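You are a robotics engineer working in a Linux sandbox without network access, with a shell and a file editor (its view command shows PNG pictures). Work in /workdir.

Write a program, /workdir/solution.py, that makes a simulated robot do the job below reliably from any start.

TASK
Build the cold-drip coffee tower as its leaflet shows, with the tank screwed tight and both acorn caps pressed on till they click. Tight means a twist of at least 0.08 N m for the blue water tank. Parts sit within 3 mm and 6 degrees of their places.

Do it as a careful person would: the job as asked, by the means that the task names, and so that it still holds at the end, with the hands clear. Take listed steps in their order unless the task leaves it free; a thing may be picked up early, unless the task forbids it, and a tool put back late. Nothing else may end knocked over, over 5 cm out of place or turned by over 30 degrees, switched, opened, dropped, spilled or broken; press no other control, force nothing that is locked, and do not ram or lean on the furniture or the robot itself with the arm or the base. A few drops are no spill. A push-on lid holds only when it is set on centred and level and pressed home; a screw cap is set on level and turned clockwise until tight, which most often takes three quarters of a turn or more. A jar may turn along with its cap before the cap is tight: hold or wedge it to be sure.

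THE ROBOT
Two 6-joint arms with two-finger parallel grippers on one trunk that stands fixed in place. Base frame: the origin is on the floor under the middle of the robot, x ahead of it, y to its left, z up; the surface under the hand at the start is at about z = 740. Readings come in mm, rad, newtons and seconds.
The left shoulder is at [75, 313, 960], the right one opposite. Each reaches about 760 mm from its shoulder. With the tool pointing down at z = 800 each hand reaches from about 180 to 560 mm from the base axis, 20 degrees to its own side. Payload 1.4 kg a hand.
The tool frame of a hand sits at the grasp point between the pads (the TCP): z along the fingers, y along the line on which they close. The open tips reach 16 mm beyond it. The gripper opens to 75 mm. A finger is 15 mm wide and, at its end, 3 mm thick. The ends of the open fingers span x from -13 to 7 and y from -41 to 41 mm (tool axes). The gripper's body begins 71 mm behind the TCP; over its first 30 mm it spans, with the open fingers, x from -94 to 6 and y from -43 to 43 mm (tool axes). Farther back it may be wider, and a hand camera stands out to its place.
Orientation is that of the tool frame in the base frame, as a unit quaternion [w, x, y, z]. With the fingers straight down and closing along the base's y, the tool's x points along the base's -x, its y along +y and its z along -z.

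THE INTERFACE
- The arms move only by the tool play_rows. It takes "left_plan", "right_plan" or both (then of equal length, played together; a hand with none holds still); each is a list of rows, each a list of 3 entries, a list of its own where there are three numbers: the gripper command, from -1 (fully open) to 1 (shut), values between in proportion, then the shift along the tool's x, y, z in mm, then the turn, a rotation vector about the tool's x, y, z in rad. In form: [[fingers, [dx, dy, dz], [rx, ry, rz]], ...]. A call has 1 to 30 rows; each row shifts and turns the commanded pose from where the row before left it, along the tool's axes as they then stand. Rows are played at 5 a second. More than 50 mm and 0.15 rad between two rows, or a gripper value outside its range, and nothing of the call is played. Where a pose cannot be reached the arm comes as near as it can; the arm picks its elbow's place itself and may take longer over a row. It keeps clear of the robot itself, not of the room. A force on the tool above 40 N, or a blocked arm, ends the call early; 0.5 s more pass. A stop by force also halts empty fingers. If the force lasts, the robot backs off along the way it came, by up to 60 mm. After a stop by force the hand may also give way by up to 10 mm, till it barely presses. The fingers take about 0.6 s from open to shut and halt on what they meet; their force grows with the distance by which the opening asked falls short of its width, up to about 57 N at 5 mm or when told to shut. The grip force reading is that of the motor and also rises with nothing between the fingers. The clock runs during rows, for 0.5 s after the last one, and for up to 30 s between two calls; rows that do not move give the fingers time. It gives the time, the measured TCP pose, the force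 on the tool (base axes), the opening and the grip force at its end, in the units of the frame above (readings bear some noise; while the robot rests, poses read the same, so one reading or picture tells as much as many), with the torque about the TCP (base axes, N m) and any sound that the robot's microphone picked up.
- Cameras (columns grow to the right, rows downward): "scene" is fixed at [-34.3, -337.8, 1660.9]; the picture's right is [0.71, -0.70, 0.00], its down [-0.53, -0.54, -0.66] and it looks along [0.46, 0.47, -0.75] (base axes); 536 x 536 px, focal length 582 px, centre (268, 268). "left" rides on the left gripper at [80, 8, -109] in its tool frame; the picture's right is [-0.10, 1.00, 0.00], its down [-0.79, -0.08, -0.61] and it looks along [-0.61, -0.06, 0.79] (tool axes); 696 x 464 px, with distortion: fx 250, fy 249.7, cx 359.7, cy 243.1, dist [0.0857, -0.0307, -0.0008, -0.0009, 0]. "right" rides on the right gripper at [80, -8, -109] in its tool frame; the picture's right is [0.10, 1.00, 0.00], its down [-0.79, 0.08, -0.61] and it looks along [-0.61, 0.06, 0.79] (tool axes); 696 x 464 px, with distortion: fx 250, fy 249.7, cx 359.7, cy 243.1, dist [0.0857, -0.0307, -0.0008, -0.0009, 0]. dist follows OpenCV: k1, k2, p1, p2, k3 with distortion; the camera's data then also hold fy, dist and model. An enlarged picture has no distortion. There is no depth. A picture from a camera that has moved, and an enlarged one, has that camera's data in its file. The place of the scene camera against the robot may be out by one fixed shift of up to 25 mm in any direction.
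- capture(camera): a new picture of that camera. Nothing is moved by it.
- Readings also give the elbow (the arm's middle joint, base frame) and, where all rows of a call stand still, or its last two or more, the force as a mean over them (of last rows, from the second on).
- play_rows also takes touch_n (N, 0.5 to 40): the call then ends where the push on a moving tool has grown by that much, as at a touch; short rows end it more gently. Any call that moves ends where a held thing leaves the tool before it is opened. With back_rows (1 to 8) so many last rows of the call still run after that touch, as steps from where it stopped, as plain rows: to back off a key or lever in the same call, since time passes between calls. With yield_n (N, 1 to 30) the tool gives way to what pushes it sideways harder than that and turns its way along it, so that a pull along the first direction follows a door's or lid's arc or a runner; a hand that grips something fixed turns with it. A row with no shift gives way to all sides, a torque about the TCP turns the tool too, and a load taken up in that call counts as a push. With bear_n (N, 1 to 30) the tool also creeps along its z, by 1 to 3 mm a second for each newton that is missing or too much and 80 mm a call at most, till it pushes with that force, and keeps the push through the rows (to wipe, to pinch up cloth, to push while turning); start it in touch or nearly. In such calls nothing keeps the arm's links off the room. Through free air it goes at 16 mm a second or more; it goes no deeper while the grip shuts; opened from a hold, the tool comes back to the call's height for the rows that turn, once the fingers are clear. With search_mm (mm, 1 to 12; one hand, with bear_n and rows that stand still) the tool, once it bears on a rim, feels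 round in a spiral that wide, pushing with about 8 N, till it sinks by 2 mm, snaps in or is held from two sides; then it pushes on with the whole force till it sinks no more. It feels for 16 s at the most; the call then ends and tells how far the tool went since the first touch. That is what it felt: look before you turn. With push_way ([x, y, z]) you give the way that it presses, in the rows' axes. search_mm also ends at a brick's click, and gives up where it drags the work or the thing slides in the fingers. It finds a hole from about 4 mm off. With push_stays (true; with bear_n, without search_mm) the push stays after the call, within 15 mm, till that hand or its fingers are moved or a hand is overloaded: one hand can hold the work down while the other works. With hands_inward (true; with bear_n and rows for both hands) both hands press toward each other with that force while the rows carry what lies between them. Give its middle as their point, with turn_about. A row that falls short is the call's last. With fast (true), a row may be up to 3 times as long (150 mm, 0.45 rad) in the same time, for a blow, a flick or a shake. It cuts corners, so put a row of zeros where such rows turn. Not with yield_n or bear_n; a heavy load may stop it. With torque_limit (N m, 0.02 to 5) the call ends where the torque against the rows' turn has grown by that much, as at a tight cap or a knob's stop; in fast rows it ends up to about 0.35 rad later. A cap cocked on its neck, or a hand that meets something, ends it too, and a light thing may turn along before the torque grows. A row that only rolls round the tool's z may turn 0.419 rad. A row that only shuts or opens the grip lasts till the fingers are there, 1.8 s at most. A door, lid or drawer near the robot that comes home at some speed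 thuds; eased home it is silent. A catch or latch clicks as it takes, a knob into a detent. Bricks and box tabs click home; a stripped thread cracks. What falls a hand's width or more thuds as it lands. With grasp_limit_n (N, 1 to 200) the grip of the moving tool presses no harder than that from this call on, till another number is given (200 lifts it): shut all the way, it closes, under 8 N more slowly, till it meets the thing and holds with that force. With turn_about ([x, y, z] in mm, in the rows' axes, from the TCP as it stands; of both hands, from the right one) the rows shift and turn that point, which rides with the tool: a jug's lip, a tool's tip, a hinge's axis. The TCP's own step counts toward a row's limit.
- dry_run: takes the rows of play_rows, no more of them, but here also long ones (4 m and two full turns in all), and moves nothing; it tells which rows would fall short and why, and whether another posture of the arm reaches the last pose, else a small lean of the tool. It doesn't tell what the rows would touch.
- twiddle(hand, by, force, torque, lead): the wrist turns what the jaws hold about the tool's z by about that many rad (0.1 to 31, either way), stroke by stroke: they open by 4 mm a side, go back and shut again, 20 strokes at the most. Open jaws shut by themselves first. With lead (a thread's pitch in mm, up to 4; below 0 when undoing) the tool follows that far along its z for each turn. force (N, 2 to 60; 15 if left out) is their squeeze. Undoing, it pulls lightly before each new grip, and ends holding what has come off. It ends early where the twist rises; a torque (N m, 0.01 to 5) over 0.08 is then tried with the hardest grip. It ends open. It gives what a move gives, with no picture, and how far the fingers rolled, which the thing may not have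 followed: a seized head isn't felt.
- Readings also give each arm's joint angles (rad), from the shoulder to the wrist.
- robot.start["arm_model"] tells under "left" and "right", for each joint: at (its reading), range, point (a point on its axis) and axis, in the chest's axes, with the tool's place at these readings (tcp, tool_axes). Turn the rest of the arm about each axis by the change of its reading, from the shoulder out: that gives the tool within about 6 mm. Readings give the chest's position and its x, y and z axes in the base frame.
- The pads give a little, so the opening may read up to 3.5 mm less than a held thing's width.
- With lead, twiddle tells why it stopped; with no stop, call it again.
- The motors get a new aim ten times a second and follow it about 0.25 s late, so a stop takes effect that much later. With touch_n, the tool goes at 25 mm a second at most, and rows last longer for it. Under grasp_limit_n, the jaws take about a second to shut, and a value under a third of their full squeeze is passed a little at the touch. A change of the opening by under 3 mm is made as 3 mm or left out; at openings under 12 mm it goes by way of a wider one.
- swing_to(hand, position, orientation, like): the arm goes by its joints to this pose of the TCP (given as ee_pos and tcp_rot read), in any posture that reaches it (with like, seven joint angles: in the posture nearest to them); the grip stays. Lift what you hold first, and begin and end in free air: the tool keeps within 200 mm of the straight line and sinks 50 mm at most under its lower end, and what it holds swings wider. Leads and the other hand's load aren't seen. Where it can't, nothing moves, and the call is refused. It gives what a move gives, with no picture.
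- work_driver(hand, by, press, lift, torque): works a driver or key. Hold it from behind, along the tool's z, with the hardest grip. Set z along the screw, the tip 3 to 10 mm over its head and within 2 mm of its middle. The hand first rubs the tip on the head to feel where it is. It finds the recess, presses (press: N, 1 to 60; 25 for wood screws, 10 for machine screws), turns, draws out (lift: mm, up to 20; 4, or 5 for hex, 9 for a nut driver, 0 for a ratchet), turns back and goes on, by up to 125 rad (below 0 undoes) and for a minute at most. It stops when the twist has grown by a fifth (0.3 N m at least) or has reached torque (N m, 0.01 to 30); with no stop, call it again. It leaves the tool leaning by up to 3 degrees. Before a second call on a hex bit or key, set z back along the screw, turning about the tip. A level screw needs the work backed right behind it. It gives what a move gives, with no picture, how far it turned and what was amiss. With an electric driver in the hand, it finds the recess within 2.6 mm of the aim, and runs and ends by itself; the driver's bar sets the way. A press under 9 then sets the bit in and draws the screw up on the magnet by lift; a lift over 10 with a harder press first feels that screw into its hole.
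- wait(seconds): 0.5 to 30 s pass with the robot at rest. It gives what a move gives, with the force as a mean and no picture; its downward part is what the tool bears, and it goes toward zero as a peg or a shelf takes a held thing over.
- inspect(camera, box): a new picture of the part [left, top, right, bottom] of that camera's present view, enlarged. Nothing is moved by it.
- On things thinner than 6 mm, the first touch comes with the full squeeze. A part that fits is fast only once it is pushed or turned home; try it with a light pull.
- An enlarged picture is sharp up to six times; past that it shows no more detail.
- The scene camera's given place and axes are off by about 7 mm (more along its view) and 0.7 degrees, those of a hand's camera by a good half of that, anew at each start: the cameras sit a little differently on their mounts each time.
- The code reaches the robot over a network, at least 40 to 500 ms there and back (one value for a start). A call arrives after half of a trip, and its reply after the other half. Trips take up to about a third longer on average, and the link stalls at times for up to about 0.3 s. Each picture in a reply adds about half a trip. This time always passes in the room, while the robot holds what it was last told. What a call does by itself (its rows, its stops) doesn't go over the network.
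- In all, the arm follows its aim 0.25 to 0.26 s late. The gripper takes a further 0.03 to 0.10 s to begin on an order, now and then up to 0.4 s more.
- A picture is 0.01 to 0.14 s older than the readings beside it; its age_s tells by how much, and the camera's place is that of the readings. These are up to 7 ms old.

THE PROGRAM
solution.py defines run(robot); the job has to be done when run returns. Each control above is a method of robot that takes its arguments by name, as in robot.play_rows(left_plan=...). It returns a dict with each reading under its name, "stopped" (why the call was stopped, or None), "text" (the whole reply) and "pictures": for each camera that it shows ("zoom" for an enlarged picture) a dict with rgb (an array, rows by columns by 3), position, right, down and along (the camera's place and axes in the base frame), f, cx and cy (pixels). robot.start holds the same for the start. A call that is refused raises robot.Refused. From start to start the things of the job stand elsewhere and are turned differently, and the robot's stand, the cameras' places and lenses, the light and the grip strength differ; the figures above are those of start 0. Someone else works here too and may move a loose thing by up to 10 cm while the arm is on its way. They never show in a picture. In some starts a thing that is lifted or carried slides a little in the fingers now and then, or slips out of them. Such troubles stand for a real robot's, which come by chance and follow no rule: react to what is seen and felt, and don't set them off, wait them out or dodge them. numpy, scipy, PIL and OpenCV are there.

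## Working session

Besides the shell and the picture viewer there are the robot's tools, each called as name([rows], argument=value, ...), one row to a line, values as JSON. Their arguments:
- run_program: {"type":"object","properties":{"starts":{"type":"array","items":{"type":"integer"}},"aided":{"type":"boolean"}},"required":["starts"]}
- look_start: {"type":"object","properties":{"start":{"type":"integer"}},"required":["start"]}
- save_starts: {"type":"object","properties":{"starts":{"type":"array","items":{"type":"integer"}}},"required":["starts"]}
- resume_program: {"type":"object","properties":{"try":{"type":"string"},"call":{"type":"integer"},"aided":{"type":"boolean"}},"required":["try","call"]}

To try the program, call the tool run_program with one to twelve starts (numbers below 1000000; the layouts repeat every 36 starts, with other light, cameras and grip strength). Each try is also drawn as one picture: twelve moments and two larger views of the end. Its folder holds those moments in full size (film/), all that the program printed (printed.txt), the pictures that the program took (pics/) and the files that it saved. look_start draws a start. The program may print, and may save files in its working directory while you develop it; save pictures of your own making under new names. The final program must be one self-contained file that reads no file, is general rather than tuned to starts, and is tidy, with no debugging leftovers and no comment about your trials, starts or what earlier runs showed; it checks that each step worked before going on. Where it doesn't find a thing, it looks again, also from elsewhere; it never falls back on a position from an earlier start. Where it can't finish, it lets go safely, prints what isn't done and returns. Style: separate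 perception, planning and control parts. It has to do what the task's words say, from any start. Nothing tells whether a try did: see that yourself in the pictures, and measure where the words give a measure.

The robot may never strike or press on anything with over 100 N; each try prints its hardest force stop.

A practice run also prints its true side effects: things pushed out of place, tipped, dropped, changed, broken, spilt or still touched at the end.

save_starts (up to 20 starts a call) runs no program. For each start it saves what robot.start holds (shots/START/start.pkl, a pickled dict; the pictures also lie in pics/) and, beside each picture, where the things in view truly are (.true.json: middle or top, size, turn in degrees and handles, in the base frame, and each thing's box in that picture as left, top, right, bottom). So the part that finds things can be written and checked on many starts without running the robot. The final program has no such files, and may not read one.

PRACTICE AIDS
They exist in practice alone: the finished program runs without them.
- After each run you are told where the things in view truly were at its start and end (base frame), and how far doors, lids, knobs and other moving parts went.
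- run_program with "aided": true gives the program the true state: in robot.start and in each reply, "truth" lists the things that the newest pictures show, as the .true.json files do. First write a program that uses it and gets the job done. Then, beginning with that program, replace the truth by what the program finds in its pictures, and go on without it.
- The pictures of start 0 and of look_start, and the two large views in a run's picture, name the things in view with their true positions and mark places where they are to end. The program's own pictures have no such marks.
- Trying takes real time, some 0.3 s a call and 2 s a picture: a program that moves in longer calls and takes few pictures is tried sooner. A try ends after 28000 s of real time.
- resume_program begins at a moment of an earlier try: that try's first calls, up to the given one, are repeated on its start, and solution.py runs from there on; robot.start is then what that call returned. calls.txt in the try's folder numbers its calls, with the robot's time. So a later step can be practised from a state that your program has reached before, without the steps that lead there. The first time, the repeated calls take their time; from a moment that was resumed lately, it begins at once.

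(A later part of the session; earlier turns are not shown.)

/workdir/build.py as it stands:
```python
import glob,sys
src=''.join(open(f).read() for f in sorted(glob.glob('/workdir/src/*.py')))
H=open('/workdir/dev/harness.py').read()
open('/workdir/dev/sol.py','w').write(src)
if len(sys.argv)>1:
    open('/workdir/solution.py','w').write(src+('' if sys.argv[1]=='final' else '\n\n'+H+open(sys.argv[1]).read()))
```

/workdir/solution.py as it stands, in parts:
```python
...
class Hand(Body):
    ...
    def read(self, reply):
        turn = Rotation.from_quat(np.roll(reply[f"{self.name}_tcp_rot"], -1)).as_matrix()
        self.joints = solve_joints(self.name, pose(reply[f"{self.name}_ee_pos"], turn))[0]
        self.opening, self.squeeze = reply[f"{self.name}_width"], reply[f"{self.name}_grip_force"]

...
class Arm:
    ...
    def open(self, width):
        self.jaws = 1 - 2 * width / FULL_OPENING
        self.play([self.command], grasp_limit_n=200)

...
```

```bash
cd /workdir && head -c 2500 dev/synth.py; echo; (timeout 500 python3 dev/synth.py s2 25 s5 > tmp/sy_a.txt 2>&1 & timeout 500 python3 dev/synth.py s0 21 s7 > tmp/sy_b.txt 2>&1; wait); tail -n 12 tmp/sy_a.txt tmp/sy_b.txt | cut -c1-300
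```

```text
"""mock runs on recombined layouts"""
import sys; sys.path.insert(0,'/workdir/dev')
from mock import *
N=[72,73,74,39,4,77,42,7,80,46,83,84,85,14,51,52,89,90,55,*range(20,32)]
def scene(n): return pickle.load(open(f'/workdir/tmp/scene{n}.pkl','rb'))
def make(seed):
    r=np.random.default_rng(seed)
    while True:
        S=scene(r.choice(N));S.hands=scene(r.choice(N)).hands;b=S.named('base')[0]
        A=scene(r.choice(N));grp=('rack',*POSTS);S.things=[t for t in S.things if t.name not in grp]+[t for t in A.things if t.name in grp]
        S.stand(b,pose((r.uniform(488,570),r.uniform(165,245),TABLE_Z),r.uniform(55,122)*DEG*UP))
        ok=True
        for t in (b,S.named('rack')[0]):
            P=apply(t.pose,t.shape.skin)
            for sh,f in S.fixtures[2:]+[(u.shape,u.pose) for u in S.things if u is not t and not(u.name in POSTS and t is not b)]:
                ok&=sh.distance(apply(inverse(f),P)).min()>15
        if ok: return S
init=Builder.__init__
def short(self,robot): init(self,robot);self.thread_left=0.5
Builder.__init__=short
if __name__=='__main__':
    for a in sys.argv[1:]:
        S=make(int(a[1:])) if a[0]=='s' else scene(a);b=S.named('base')[0];k=S.named('rack')[0]
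        play(S,'%s b%d,%d,%d r%d,%d,%d'%(a,*b.position[:2],yaw_of(b.pose)%np.pi/DEG,*k.position[:2],yaw_of(k.pose)%np.pi/DEG));sys.stdout.flush()

==> tmp/sy_a.txt <==
s2 b554,172,95 r627,-62,117 ok 758s cpu 41 corL30/+84 carL20/+36 funL20/+12 twoL40/-26 twoL50/-26 rouL7/+1 colL25/+0 cupL25/-12 filL30/-12 disL25/-36 socR70/+22 socR55/+22 DRAW squL20/-49 acoL30/-48 acoL40/-36 valL35/-17 tanL50/-36 lidL50/-48
25 b533,228,116 r688,-73,90 ok 798s cpu 42 corL10/+12 carL15/+36 funL15/+24 twoL60/-29 twoL70/-41 rouL15/+86 colL20/+0 cupL20/-12 filL25/-24 disL20/-36 socR65/+19 socL35/-16 socR65/+19 squL30/+85 acoL25/-48 acoL35/-48 valL30/-33 tanL45/-36 lidL40/-60
s5 b530,187,58 r597,-80,68 ok 743s cpu 34 corL35/+72 carL15/+36 funL15/+24 twoL50/-27 twoL50/-27 rouL17/+74 colL20/+0 cupL25/-12 filL25/-24 disL25/-36 socL55/-15 socL60/-27 squL20/+58 acoL35/-48 acoL40/-12 valL35/+4 tanL45/-36 lidL45/-48

==> tmp/sy_b.txt <==
Trying again: the square-hole shelf can't be put in as it was held.
s0 b537,223,91 r610,-79,110 ok 788s cpu 35 corL15/+12 carL10/+36 funL15/+12 twoL40/-33 twoL50/-45 rouL7/-10 colL20/+0 cupL20/-12 filL25/-36 disL20/-36 socL55/-57 socR60/+15 squL20/+40 squL20/+40 acoL25/-48 acoL35/-12 valL30/-36 tanL45/-36 lidL40/-60
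21 b552,219,80 r633,-43,77 ok 755s cpu 40 corL30/+84 carL15/+36 funL20/+24 twoL50/-18 twoL50/-30 rouL7/+9 colL20/+0 cupL25/-12 filL30/-24 disL25/-36 socL50/-42 socL70/-78 squL13/+8 acoL30/-48 acoL40/-12 valL35/-11 tanL50/-36 lidL40/-48
s7 b551,183,75 r689,-75,96 ok 791s cpu 40 corL20/+36 carL20/+24 funL20/+24 twoL60/-23 twoL65/-35 rouL13/-14 colL25/+0 cupL25/-12 filL30/-24 disL25/-36 socR55/+13 socL30/-21 socR55/+13 DRAW squL15/-14 acoL35/-36 acoL35/-48 valL35/-6 tanL55/-36 lidL45/-60
```

```bash
cd /workdir && cat src/50_planning.py src/60_control.py
```

```text
# ======================================================================================
# Planning: grips, postures and paths that keep clear of the scene
# ======================================================================================

STANDOFF, LIFT = 55.0, 50.0


def backed_off(tool, distance=STANDOFF):
    return tool @ pose((0, 0, -distance))


def open_width(thing):
    return min(PARTS[thing.name].width + 2 * PARTS[thing.name].gap, FULL_OPENING)


def tip_height(name, grip):
    """How high over a part's foot the fingertips end with a grip on it."""
    return min(apply(grip, FINGERS[side][0].skin + (0, side * PARTS[name].width / 2, 0))[:, 2].min() for side in FINGERS)


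def drop_height(name, grip):
    """How far above its seat a part has to be let go because the fingers can't follow it."""
    return max(PARTS[name].rim + 1 - tip_height(name, grip), 0.0)


class Station(NamedTuple):
    """A place at which a thing is taken or let go."""
    frame: np.ndarray
    rise: float  # how far the thing goes straight up from there
    period: float = 0.0  # the thing may be turned there by multiples of this; 0 if any turn will do
    in_tower: bool = False
    swing: float = 0.0  # how far the hand has to turn the thing either way there, with the valve in and out of its hole

    def tools(self, tool, lifted):
        """The poses that the hand takes there, given the one in which it holds the thing lifted by some mm."""
        ends = [turned(tool, angle * UP, self.frame[:3, 3]) for angle in (self.swing, -self.swing) if angle]
        away = backed_off(tool, 0.7 * STANDOFF if self.in_tower else STANDOFF)
        return [tool, shifted(tool, (self.rise - lifted) * UP), away, *ends, *map(backed_off, ends),
                *(shifted(end, (VALVE_LIFT + 6) * UP) for end in ends)]


def standing(thing):
    return Station(thing.pose, LIFT, PARTS[thing.name].period)


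class Planner:
    """Plans for one hand in the scene as it stands; bodies to ignore are no obstacles."""
    LEAST_ROOM = 0.05
    WIDE_BERTH, ARM_MARGIN = 25.0, 35.0
    RAISED = np.array([-0.1, 1.35, 0.9])

    def __init__(self, scene, hand, ignore=()):
        self.scene, self.hand = scene, hand
        held = scene.held_by(hand)
        self.load = [apply(inverse(hand.pose) @ thing.pose, thing.shape.skin) for thing in held if thing not in ignore]
        self.obstacles = scene.fixtures + [(thing.shape, thing.pose) for thing in scene.things if thing not in (*held, *ignore)]
        other = scene.hands[OTHER[hand.name]]
        if other not in ignore:
            self.avoid(other)

    def avoid(self, hand, margin=ARM_MARGIN):
        self.obstacles += [(Padded(shape, margin), frame) for shape, frame in hand.solids()]

    def skin(self, joints, opening=None):
        """Points all over the arm and its load."""
        hand = self.hand.at(joints, opening)
        return np.vstack([apply(frame, shape.skin) for shape, frame in hand.solids()]
                         + [apply(hand.pose, points) for points in self.load])

    def gaps(self, points, extra=()):
        """How far each point is from the nearest obstacle, up to a wide berth."""
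        gaps = np.full(len(points), self.WIDE_BERTH)
        low, high = points.min(axis=0), points.max(axis=0)
        for shape, frame in [*self.obstacles, *extra]:
            centre = apply(frame, (shape.low + shape.high) / 2)
            half = np.abs(frame[:3, :3]) @ (shape.high - shape.low) / 2 + self.WIDE_BERTH
            if np.all(centre + half > low) and np.all(centre - half < high):
                near = np.nonzero(np.all(np.abs(points - centre) < half, axis=1))[0]
                gaps[near] = np.minimum(gaps[near], shape.distance(apply(inverse(frame), points[near])))
        return gaps

    def is_roomy(self, joints):
        return self.gaps(self.skin(joints)).min() >= self.WIDE_BERTH

    def strain(self, tools):
        """What it costs the arm to take all these poses, the more if it has had setbacks in them; infinite if it can't."""
        joints, rooms = zip(*map(self.hand.joints_for, tools))
        if min(rooms) < self.LEAST_ROOM:
            return np.inf
        wrist = 0.6 * (joints[0][4] - np.pi / 2) ** 2 + 0.25 * joints[0][5] ** 2
        setbacks = sum(travel(joints - posture).min() < 60 for name, posture in self.scene.setbacks if name == self.hand.name)
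        return 60 * max(0.22 - min(rooms), 0) ** 2 + wrist + 0.2 * setbacks ** 2

    def crowding(self, tool, opening, extra):
        """What it costs that the open hand comes near other things on its way to and from a pose; infinite if it touches."""
        cost = 0.0
        for distance, height in ((0, 0), (STANDOFF / 2, 0), (STANDOFF, 0), (0, LIFT / 2), (STANDOFF, LIFT / 2)):
            points = self.skin(self.hand.joints_for(shifted(backed_off(tool, distance), height * UP))[0], opening)
            wanted = np.clip(0.13 * (norm(points - apply(tool, PINCH)) - opening / 2), 1.5, 20)
            share = np.min(self.gaps(points, extra) / wanted)
            if share < 0.3:
                return np.inf
            cost = max(cost, 8 * max(1 - share, 0) ** 2)
        return cost

    def best_turn(self, thing, grip, station):
        """The cost and the tool's pose for the turn of a thing at a station that suits a grip best."""
        lifted = station.in_tower * (drop_height(thing.name, grip) + 1)
        frame = shifted(station.frame, lifted * UP)
        extra = [] if thing.parent is self.hand else [(thing.shape, frame)]
        turns = np.arange(0, 6.28, station.period or 12 * DEG)
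        tools = np.array([frame @ pose(turn=angle * UP) @ grip for angle in turns])
        tools = tools[solve_joints(self.hand.name, tools)[1] > -0.15]
        strains = [self.strain(station.tools(tool, lifted)) for tool in tools]
        best = (np.inf, None)
        for index in np.argsort(strains):
            if strains[index] < best[0]:
                cost = strains[index] + self.crowding(tools[index], open_width(thing), extra)
                best = min(best, (cost, tools[index]), key=lambda option: option[0])
        return best

    def best_grip(self, thing, source, destination=None):
        """The tool's pose for taking a thing at one station so that it can be brought to another; None if there is none."""
        best = (np.inf, None)
        for cost, grip in sorted(grips_for(thing.name), key=lambda option: option[0]):
            if cost < best[0]:
                taking, tool = self.best_turn(thing, grip, source)
                cost += taking
                if destination and cost < best[0]:
                    cost += self.best_turn(thing, grip, destination)[0]
                best = min(best, (cost, tool), key=lambda option: option[0])
        return best[1]

    def free_spots(self, thing, rest):
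        """Stations on the table with room for a thing in a resting pose, the roomiest and nearest to the left arm first."""
        yaws = np.arange(4) * np.pi / 2 if turn_period(thing.shape, tilt_of(rest)) > np.pi else [0]
        spots = np.array(list(itertools.product(range(360, 600, 20), range(-140, 640, 20), [TABLE_Z + 8.0])))
        room = np.min([shape.distance(apply(inverse(frame), spots)) for shape, frame in self.obstacles[1:]], axis=0)
        room -= norm(apply(rest, thing.shape.skin) * LEVEL).max()
        merits = np.minimum(room, 40) - 0.1 * norm(spots - SHOULDER["left"]) - 0.1 * norm(spots - thing.position)
        return [Station(pose(spots[index] - 8 * UP, yaw * UP) @ rest, LIFT)
                for index in np.argsort(-merits)[:40:len(yaws)] if room[index] > 12 for yaw in yaws]

    def moves(self, thing, rest):
        """Ways to put a thing elsewhere on the table in a resting pose: the tool's pose for taking it, and the station."""
        grips = all_round_grips(thing.name) if thing.fallen else grips_for(thing.name)
        takings = [(cost, grip, *self.best_turn(thing, grip, standing(thing))) for cost, grip in grips]
        for station in self.free_spots(thing, rest):
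            options = [(cost + taking + self.best_turn(thing, grip, station)[0], tool)
                       for cost, grip, taking, tool in takings if tool is not None]
            tool = min([(np.inf, None), *options], key=lambda option: option[0])[1]
            if tool is not None:
                yield tool, station

    def hook(self, shelf, pull):
        """The pose in which the shut fingertips reach into a shelf's middle hole to draw it along; None if there is none."""
        best = (np.inf, None)
        for tilt, swing in itertools.product(np.arange(20, 56, 5) * DEG, np.arange(-30, 31, 10) * DEG):
            tool = tool_pose(shelf.position + 3 * UP, tilt, bearing(self.hand.name, shelf.position) + swing) @ pose((-5, 0, -16))
            cost = self.strain([tool, shifted(tool, 30 * UP), shifted(tool, pull)]) + tilt ** 2
            if cost < best[0]:
                cost += sum(self.crowding(shifted(tool, share * pull), 0, []) for share in (0, 0.5, 1))
                best = min(best, (cost, tool), key=lambda option: option[0])
        return best[1]

    def path(self, goal):
        """The shortest of some ways by raised postures to the goal's joints that keeps its distance."""
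        ends = (self.hand.joints, goal)
        tips = [forward(self.hand.name, joints)[:3, 3] for joints in ends]
        slack = [self.gaps(self.skin(joints)).min() for joints in ends]

        @functools.cache
        def margin(first, last):
            least = np.inf
            for joints in np.linspace(first, last, int(travel(np.subtract(last, first)) / 25) + 2):
                tip = forward(self.hand.name, joints)[:3, 3]
                wanted = min(self.WIDE_BERTH, *(0.7 * gap - 1 + 0.15 * norm(tip - end) for gap, end in zip(slack, tips)))
                least = min(least, self.gaps(self.skin(joints)).min() - wanted)
                if least < -10:
                    break
            return least

        def detours(joints):
            raised = np.r_[joints[0], self.RAISED, joints[4:]]
            lifted, room = solve_joints(self.hand.name, shifted(forward(self.hand.name, joints), (-40, 0, 200)))
            return ([joints + share * (raised - joints) for share in (0, 0.25, 0.55, 1)]
                    + [joints - [0, angle, 0, 0, 0, 0] for angle in (0.1, 0.22, 0.4)]
                    + ([lifted] if room > self.LEAST_ROOM else []))

        routes = [[ends[0], first, last, goal] for first, last in itertools.product(*map(detours, ends))]
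        best = (-10.0, None)
        for route in sorted(routes, key=lambda route: sum(map(travel, np.diff(route, axis=0)))):
            least = min(margin(tuple(first), tuple(last)) for first, last in zip(route, route[1:]))
            best = max(best, (least, route[1:]), key=lambda option: option[0])
            if least >= 0:
                break
        return best[1]

    def watch_post(self, points, screens, other_eye):
        """The joints from which this hand's camera best sees the points, across the sight of another eye."""
        centre, options = points.mean(axis=0), []
        swings, dips = np.arange(-60, 61, 15) * DEG, np.array([15, 28, 40]) * DEG
        for swing, dip, distance in itertools.product(swings, dips, (270, 340, 430, 510, 600)):
            heading = bearing(self.hand.name, centre) + swing
            eye = centre - distance * tool_pose(centre, np.pi / 2 - dip, heading)[:3, 2]
            tool = tool_pose(eye, 57 * DEG - dip, heading) @ pose(-self.hand.mount[:3, 3])
            alike = unit(eye - centre) @ unit(other_eye - centre)
            cost = self.strain([tool]) + 3 * alike ** 2 + distance / 300 - dip
            if np.isfinite(cost):
                options.append((cost + 4 * hidden(points, eye, screens).mean(), self.hand.joints_for(tool)[0]))
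        options.sort(key=lambda option: option[0])
        return next((joints for _, joints in options if self.is_roomy(joints)), None)


def grips_for(name):
    """Ways to hold a part: what each costs, and the tool's pose in the part's frame.

    The jaws close level, but a board may also be pinched by two opposite edges, with the hand leaning across it.
    """
    part, board = PARTS[name], isinstance(SHAPES[name], Plate)
    tilts, sides = (np.arange(-45, 46, 15), (1, -1)) if board else (np.arange(10, 81, 5), (1,))
    headings = np.arange(0, part.period, 15 * DEG) if part.period and not board else [0.0]
    for tilt, side, heading, (rank, tips) in itertools.product(tilts * DEG, sides, headings, enumerate(part.tips)):
        grip = pose(turn=(side * part.leans[rank] * DEG, 0, 0)) @ tool_pose((0, 0, 0), tilt, heading) @ pose(-PINCH)
        yield 1.5 * tilt ** 2 + 0.4 * rank, shifted(grip, (tips - tip_height(name, grip)) * UP)


def all_round_grips(name):
    """Ways to hold a fallen part from any side, as given by grips_for."""
    for tilt, (rank, height) in itertools.product(np.arange(-180, 180, 15) * DEG, enumerate((4, 1, -2))):
        yield rank, tool_pose((PARTS[name].tips[0] + height) * UP, tilt, 0) @ pose(-PINCH)


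# ======================================================================================
# Control: the joints are springs with friction, so the command has to lead the wanted pose
# ======================================================================================

CLICKS, POP = {"snap", "click"}, "pop"  # what is heard when a cap goes home, and when it comes off


class Arm:
    """Moves one hand by rows, and keeps track of the joint angles that it is commanded to."""
    STIFFNESS = np.array([80.0, 80.0, 80.0, 10.0, 10.0, 10.0]) * 1000
    FRICTION_LAG = np.array([4.0, 12.0, 7.0, 7.0, 4.0, 4.0]) / 1000
    BRISK, STEADY, GENTLE, CREEP = 36.0, 24.0, 12.0, 4.0  # mm a row
    GAIN = 0.45  # the share of a miss that one call corrects
    STRIDE = 2.5  # a step down
    STALL, STALL_IN_AIR = 11.0, 25.0  # how far the command may go down while the tool stands still
    MOST_LEAD = 24.0  # how far it may lie below the tool in all
    TURN_WEIGHT = 2.5  # what a turn of the tool counts against a turn of a joint
    MM_PER_RAD = 300.0
    MOST_ROWS = 30

    def __init__(self, robot, hand, hands, sounds):
        self.robot, self.hand, self.hands, self.sounds = robot, hand, hands, sounds
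        self.command, self.jaws, self.in_step, self.trim = hand.joints, -1.0, True, np.zeros(6)

    def call(self, control, **arguments):
        try:
            reply = getattr(self.robot, control)(**arguments)
        except self.robot.Refused as refusal:
            raise Setback(f"the {self.hand.name} arm refused a move: {refusal}") from refusal
        for hand in self.hands:
            hand.read(reply)
        self.sounds.update(sound for sound in (*CLICKS, POP) if sound in str(reply.get("heard")))
        return reply

    def steps(self, route):
        """The tool's steps, in its own axes, between sets of joint angles."""
        tools = [forward(self.hand.name, joints) for joints in route]
        return [inverse(first) @ last for first, last in zip(tools, tools[1:])]

    def play(self, commands, **options):
        """Plays a row for each set of joint angles; a call that ends early leaves the command where the arm is."""
        name, commands = self.hand.name, np.clip(commands, JOINT_LOW + 0.005, JOINT_HIGH - 0.005)
        for start in range(0, len(commands), self.MOST_ROWS):
            some = commands[start:start + self.MOST_ROWS]
            rows = [[self.jaws, step[:3, 3].tolist(), rotvec(step).tolist()] for step in self.steps([self.command, *some])]
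            reply = self.call("play_rows", **{f"{name}_plan": rows}, **options)
            self.command = some[-1]
            if reply["stopped"] or "out of reach" in reply["text"]:
                self.command, self.in_step = self.hand.joints, False
                raise Setback(f"the {name} arm stopped: {reply['stopped'] or 'out of reach'}")

    def follow(self, route, pace):
        """Goes through sets of joint angles, easing in and out."""
        route = np.vstack([np.linspace(first, last, 8) for first, last in zip([self.command, *route], route)])
        lengths = [max(norm(step[:3, 3]), self.MM_PER_RAD * norm(rotvec(step))) for step in self.steps(route)]
        marks = np.r_[0, np.cumsum(np.add(lengths, 1e-6))]
        count = int(marks[-1] / pace) + 3
        strides = np.minimum(np.minimum(np.arange(count), np.arange(count)[::-1]) + 1, 3)
        reached = np.cumsum(strides) / strides.sum() * marks[-1]
        self.play(np.array([np.interp(reached, marks, angles) for angles in route.T]).T)

    def regain_step(self):
        """Makes the command known again after a call has ended early; the hand has to be in free air."""
        if not self.in_step:
            tool = forward(self.hand.name, self.hand.joints)
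            self.command, self.in_step = self.hand.joints, True
            self.call("swing_to", hand=self.hand.name, position=tool[:3, 3].tolist(),
                      orientation=np.roll(Rotation.from_matrix(tool[:3, :3]).as_quat(), 1).tolist(),
                      like=np.insert(self.hand.joints, 2, 0).tolist())

    def trace(self, tools, pace):
        """Goes through poses, leading each joint by its friction and by what it has lately fallen short."""
        route = np.array([self.hand.joints_for(tool)[0] for tool in tools])
        self.follow(route + self.trim + self.FRICTION_LAG * np.tanh(np.gradient(route, axis=0) * len(route) / 0.005), pace)
        self.trim = self.trim + 0.15 * np.clip(route[-1] - self.hand.joints, -0.012, 0.012)

    def slide(self, tool, pace=GENTLE):
        """Goes in a straight line to a pose."""
        self.trace([blend(self.hand.pose, tool, share) for share in np.linspace(0, 1, 6)], pace)

    def retreat(self, tool):
        """Goes in a straight line toward a pose, as far as the arm reaches."""
        self.slide(self.hand.toward(self.hand.pose, tool))

    def correction(self, shift, point, tool):
        """A small change of the joints that shifts a point on the tool, while the tool turns toward a pose."""
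        rows = np.vstack([self.hand.jacobian(point), self.TURN_WEIGHT * self.hand.joint_twists()[3:]])
        wanted = np.r_[shift, self.TURN_WEIGHT * self.GAIN * rotvec(tool @ inverse(self.hand.pose))]
        return np.linalg.solve(rows.T @ rows + np.eye(6), rows.T @ wanted)

    def nudge(self, shift, point, tool):
        self.play([self.command + self.correction(shift, point, tool)])

    def aim(self, tool, push, point):
        """The command that, but for friction, has the tool at a pose and pushing down at a point on it."""
        joints = self.hand.joints_for(tool)[0]
        return joints - push * self.hand.at(joints).jacobian(point)[2] / self.STIFFNESS

    def advance(self, step, point, tool, pace):
        """Changes the command by a step, and by what keeps a point on the tool over where a pose has it."""
        self.follow([self.command + step + self.correction(self.GAIN * self.miss(tool, point) * LEVEL, point, tool)], pace)

    def bear(self, push, point, tool):
        """Pushes down harder by some newtons at a point on the tool, which is to keep a pose."""
        self.advance(self.aim(tool, push, point) - self.aim(tool, 0, point), point, tool, self.GENTLE)

    def turn(self, angle, push, point, tool):
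        """Turns the tool on from a pose about the upright through the point at which it pushes; gives the new pose."""
        goal = turned(tool, angle * UP, apply(tool, point))
        self.advance(self.aim(goal, push, point) - self.aim(tool, push, point), point, tool, self.BRISK)
        return goal

    def miss(self, tool, point):
        """The way from a point on the tool to where a pose has it."""
        return apply(tool, point) - apply(self.hand.pose, point)

    def steer(self, tool, point, across, high, tries=14):
        """Brings a point on the tool to where a pose has it, within tolerances across and in height."""
        self.slide(tool)
        for _ in range(tries):
            miss = self.miss(tool, point)
            if norm(miss[:2]) < across and abs(miss[2]) < high:
                return True
            self.nudge(miss * (0.6, 0.6, 0.9), point, tool)
        return False

    def lower(self, tool, point, mouth):
        """Lowers a point on the tool to where a pose has it, most closely on line at the height of a mouth.

        Where something holds it up, it stops and takes the push off again. Tells whether it got there.
        """
        lowest, behind = np.inf, 0.0
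        for _ in range(50):
            miss, height = self.miss(tool, point), apply(self.hand.pose, point)[2] - mouth
            if miss[2] > -0.5:
                return True
            if height < lowest - 1.2:
                lowest, behind = height, 0.0
            lead = (apply(self.hand.pose, point) - apply(self.hand.at(self.command).pose, point))[2]
            if behind > (self.STALL if height < 2 else self.STALL_IN_AIR) or lead > self.MOST_LEAD:
                break
            stride = self.STRIDE * (norm(miss[:2]) < 0.9 + 0.3 * abs(height))
            self.nudge(self.GAIN * miss * LEVEL - stride * UP, point, tool)
            behind += stride
        self.nudge(max(behind, lead - self.STALL) * UP, point, tool)
        return False

    def ease(self):
        """Takes all push and twist off the tool."""
        self.follow([self.hand.joints], self.GENTLE)

    def rise(self):
        """Lifts the tool a little by the shoulder alone, so that it can't dip on the way."""
        self.play([self.command - [0, 1.8 * self.FRICTION_LAG[1], 0, 0, 0, 0]])

    def twist(self):
        """The clockwise twist (N m) about the upright that the last joint puts out, its own friction included."""
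        lead = self.command[5] - self.hand.joints[5]
        return -self.STIFFNESS[5] / 1000 * lead / self.hand.joint_twists()[5, 5]

    def grips(self, width):
        return -4.5 < self.hand.opening - width < 2.5 and self.hand.squeeze > 4

    def open(self, width):
        self.jaws = 1 - 2 * width / FULL_OPENING
        self.play([self.command], grasp_limit_n=200)

    def shut(self, squeeze):
        self.jaws = 1.0
        self.play([self.command] * 2, grasp_limit_n=squeeze)
```

```bash
cd /workdir && cp -r src tmp/src_w19a && python3 build.py dev/t1.py && python3 -c "import ast;ast.parse(open('solution.py').read())" && wc -l solution.py && cat dev/t1.py | head -40
```

```text
2395 solution.py
_run = run
def run(robot):
    real = sys.stdout; sys.stdout = open('out.txt', 'w', buffering=1); os.makedirs('L', exist_ok=True)
    robot = Rec(robot); _run(robot)
    print(*[l[:110] for l in open('out.txt').read().split('\n') if l.startswith(('Trying', 'Stopped', 'Not done', 'The tower'))][-4:], sep='\n', file=real)
```

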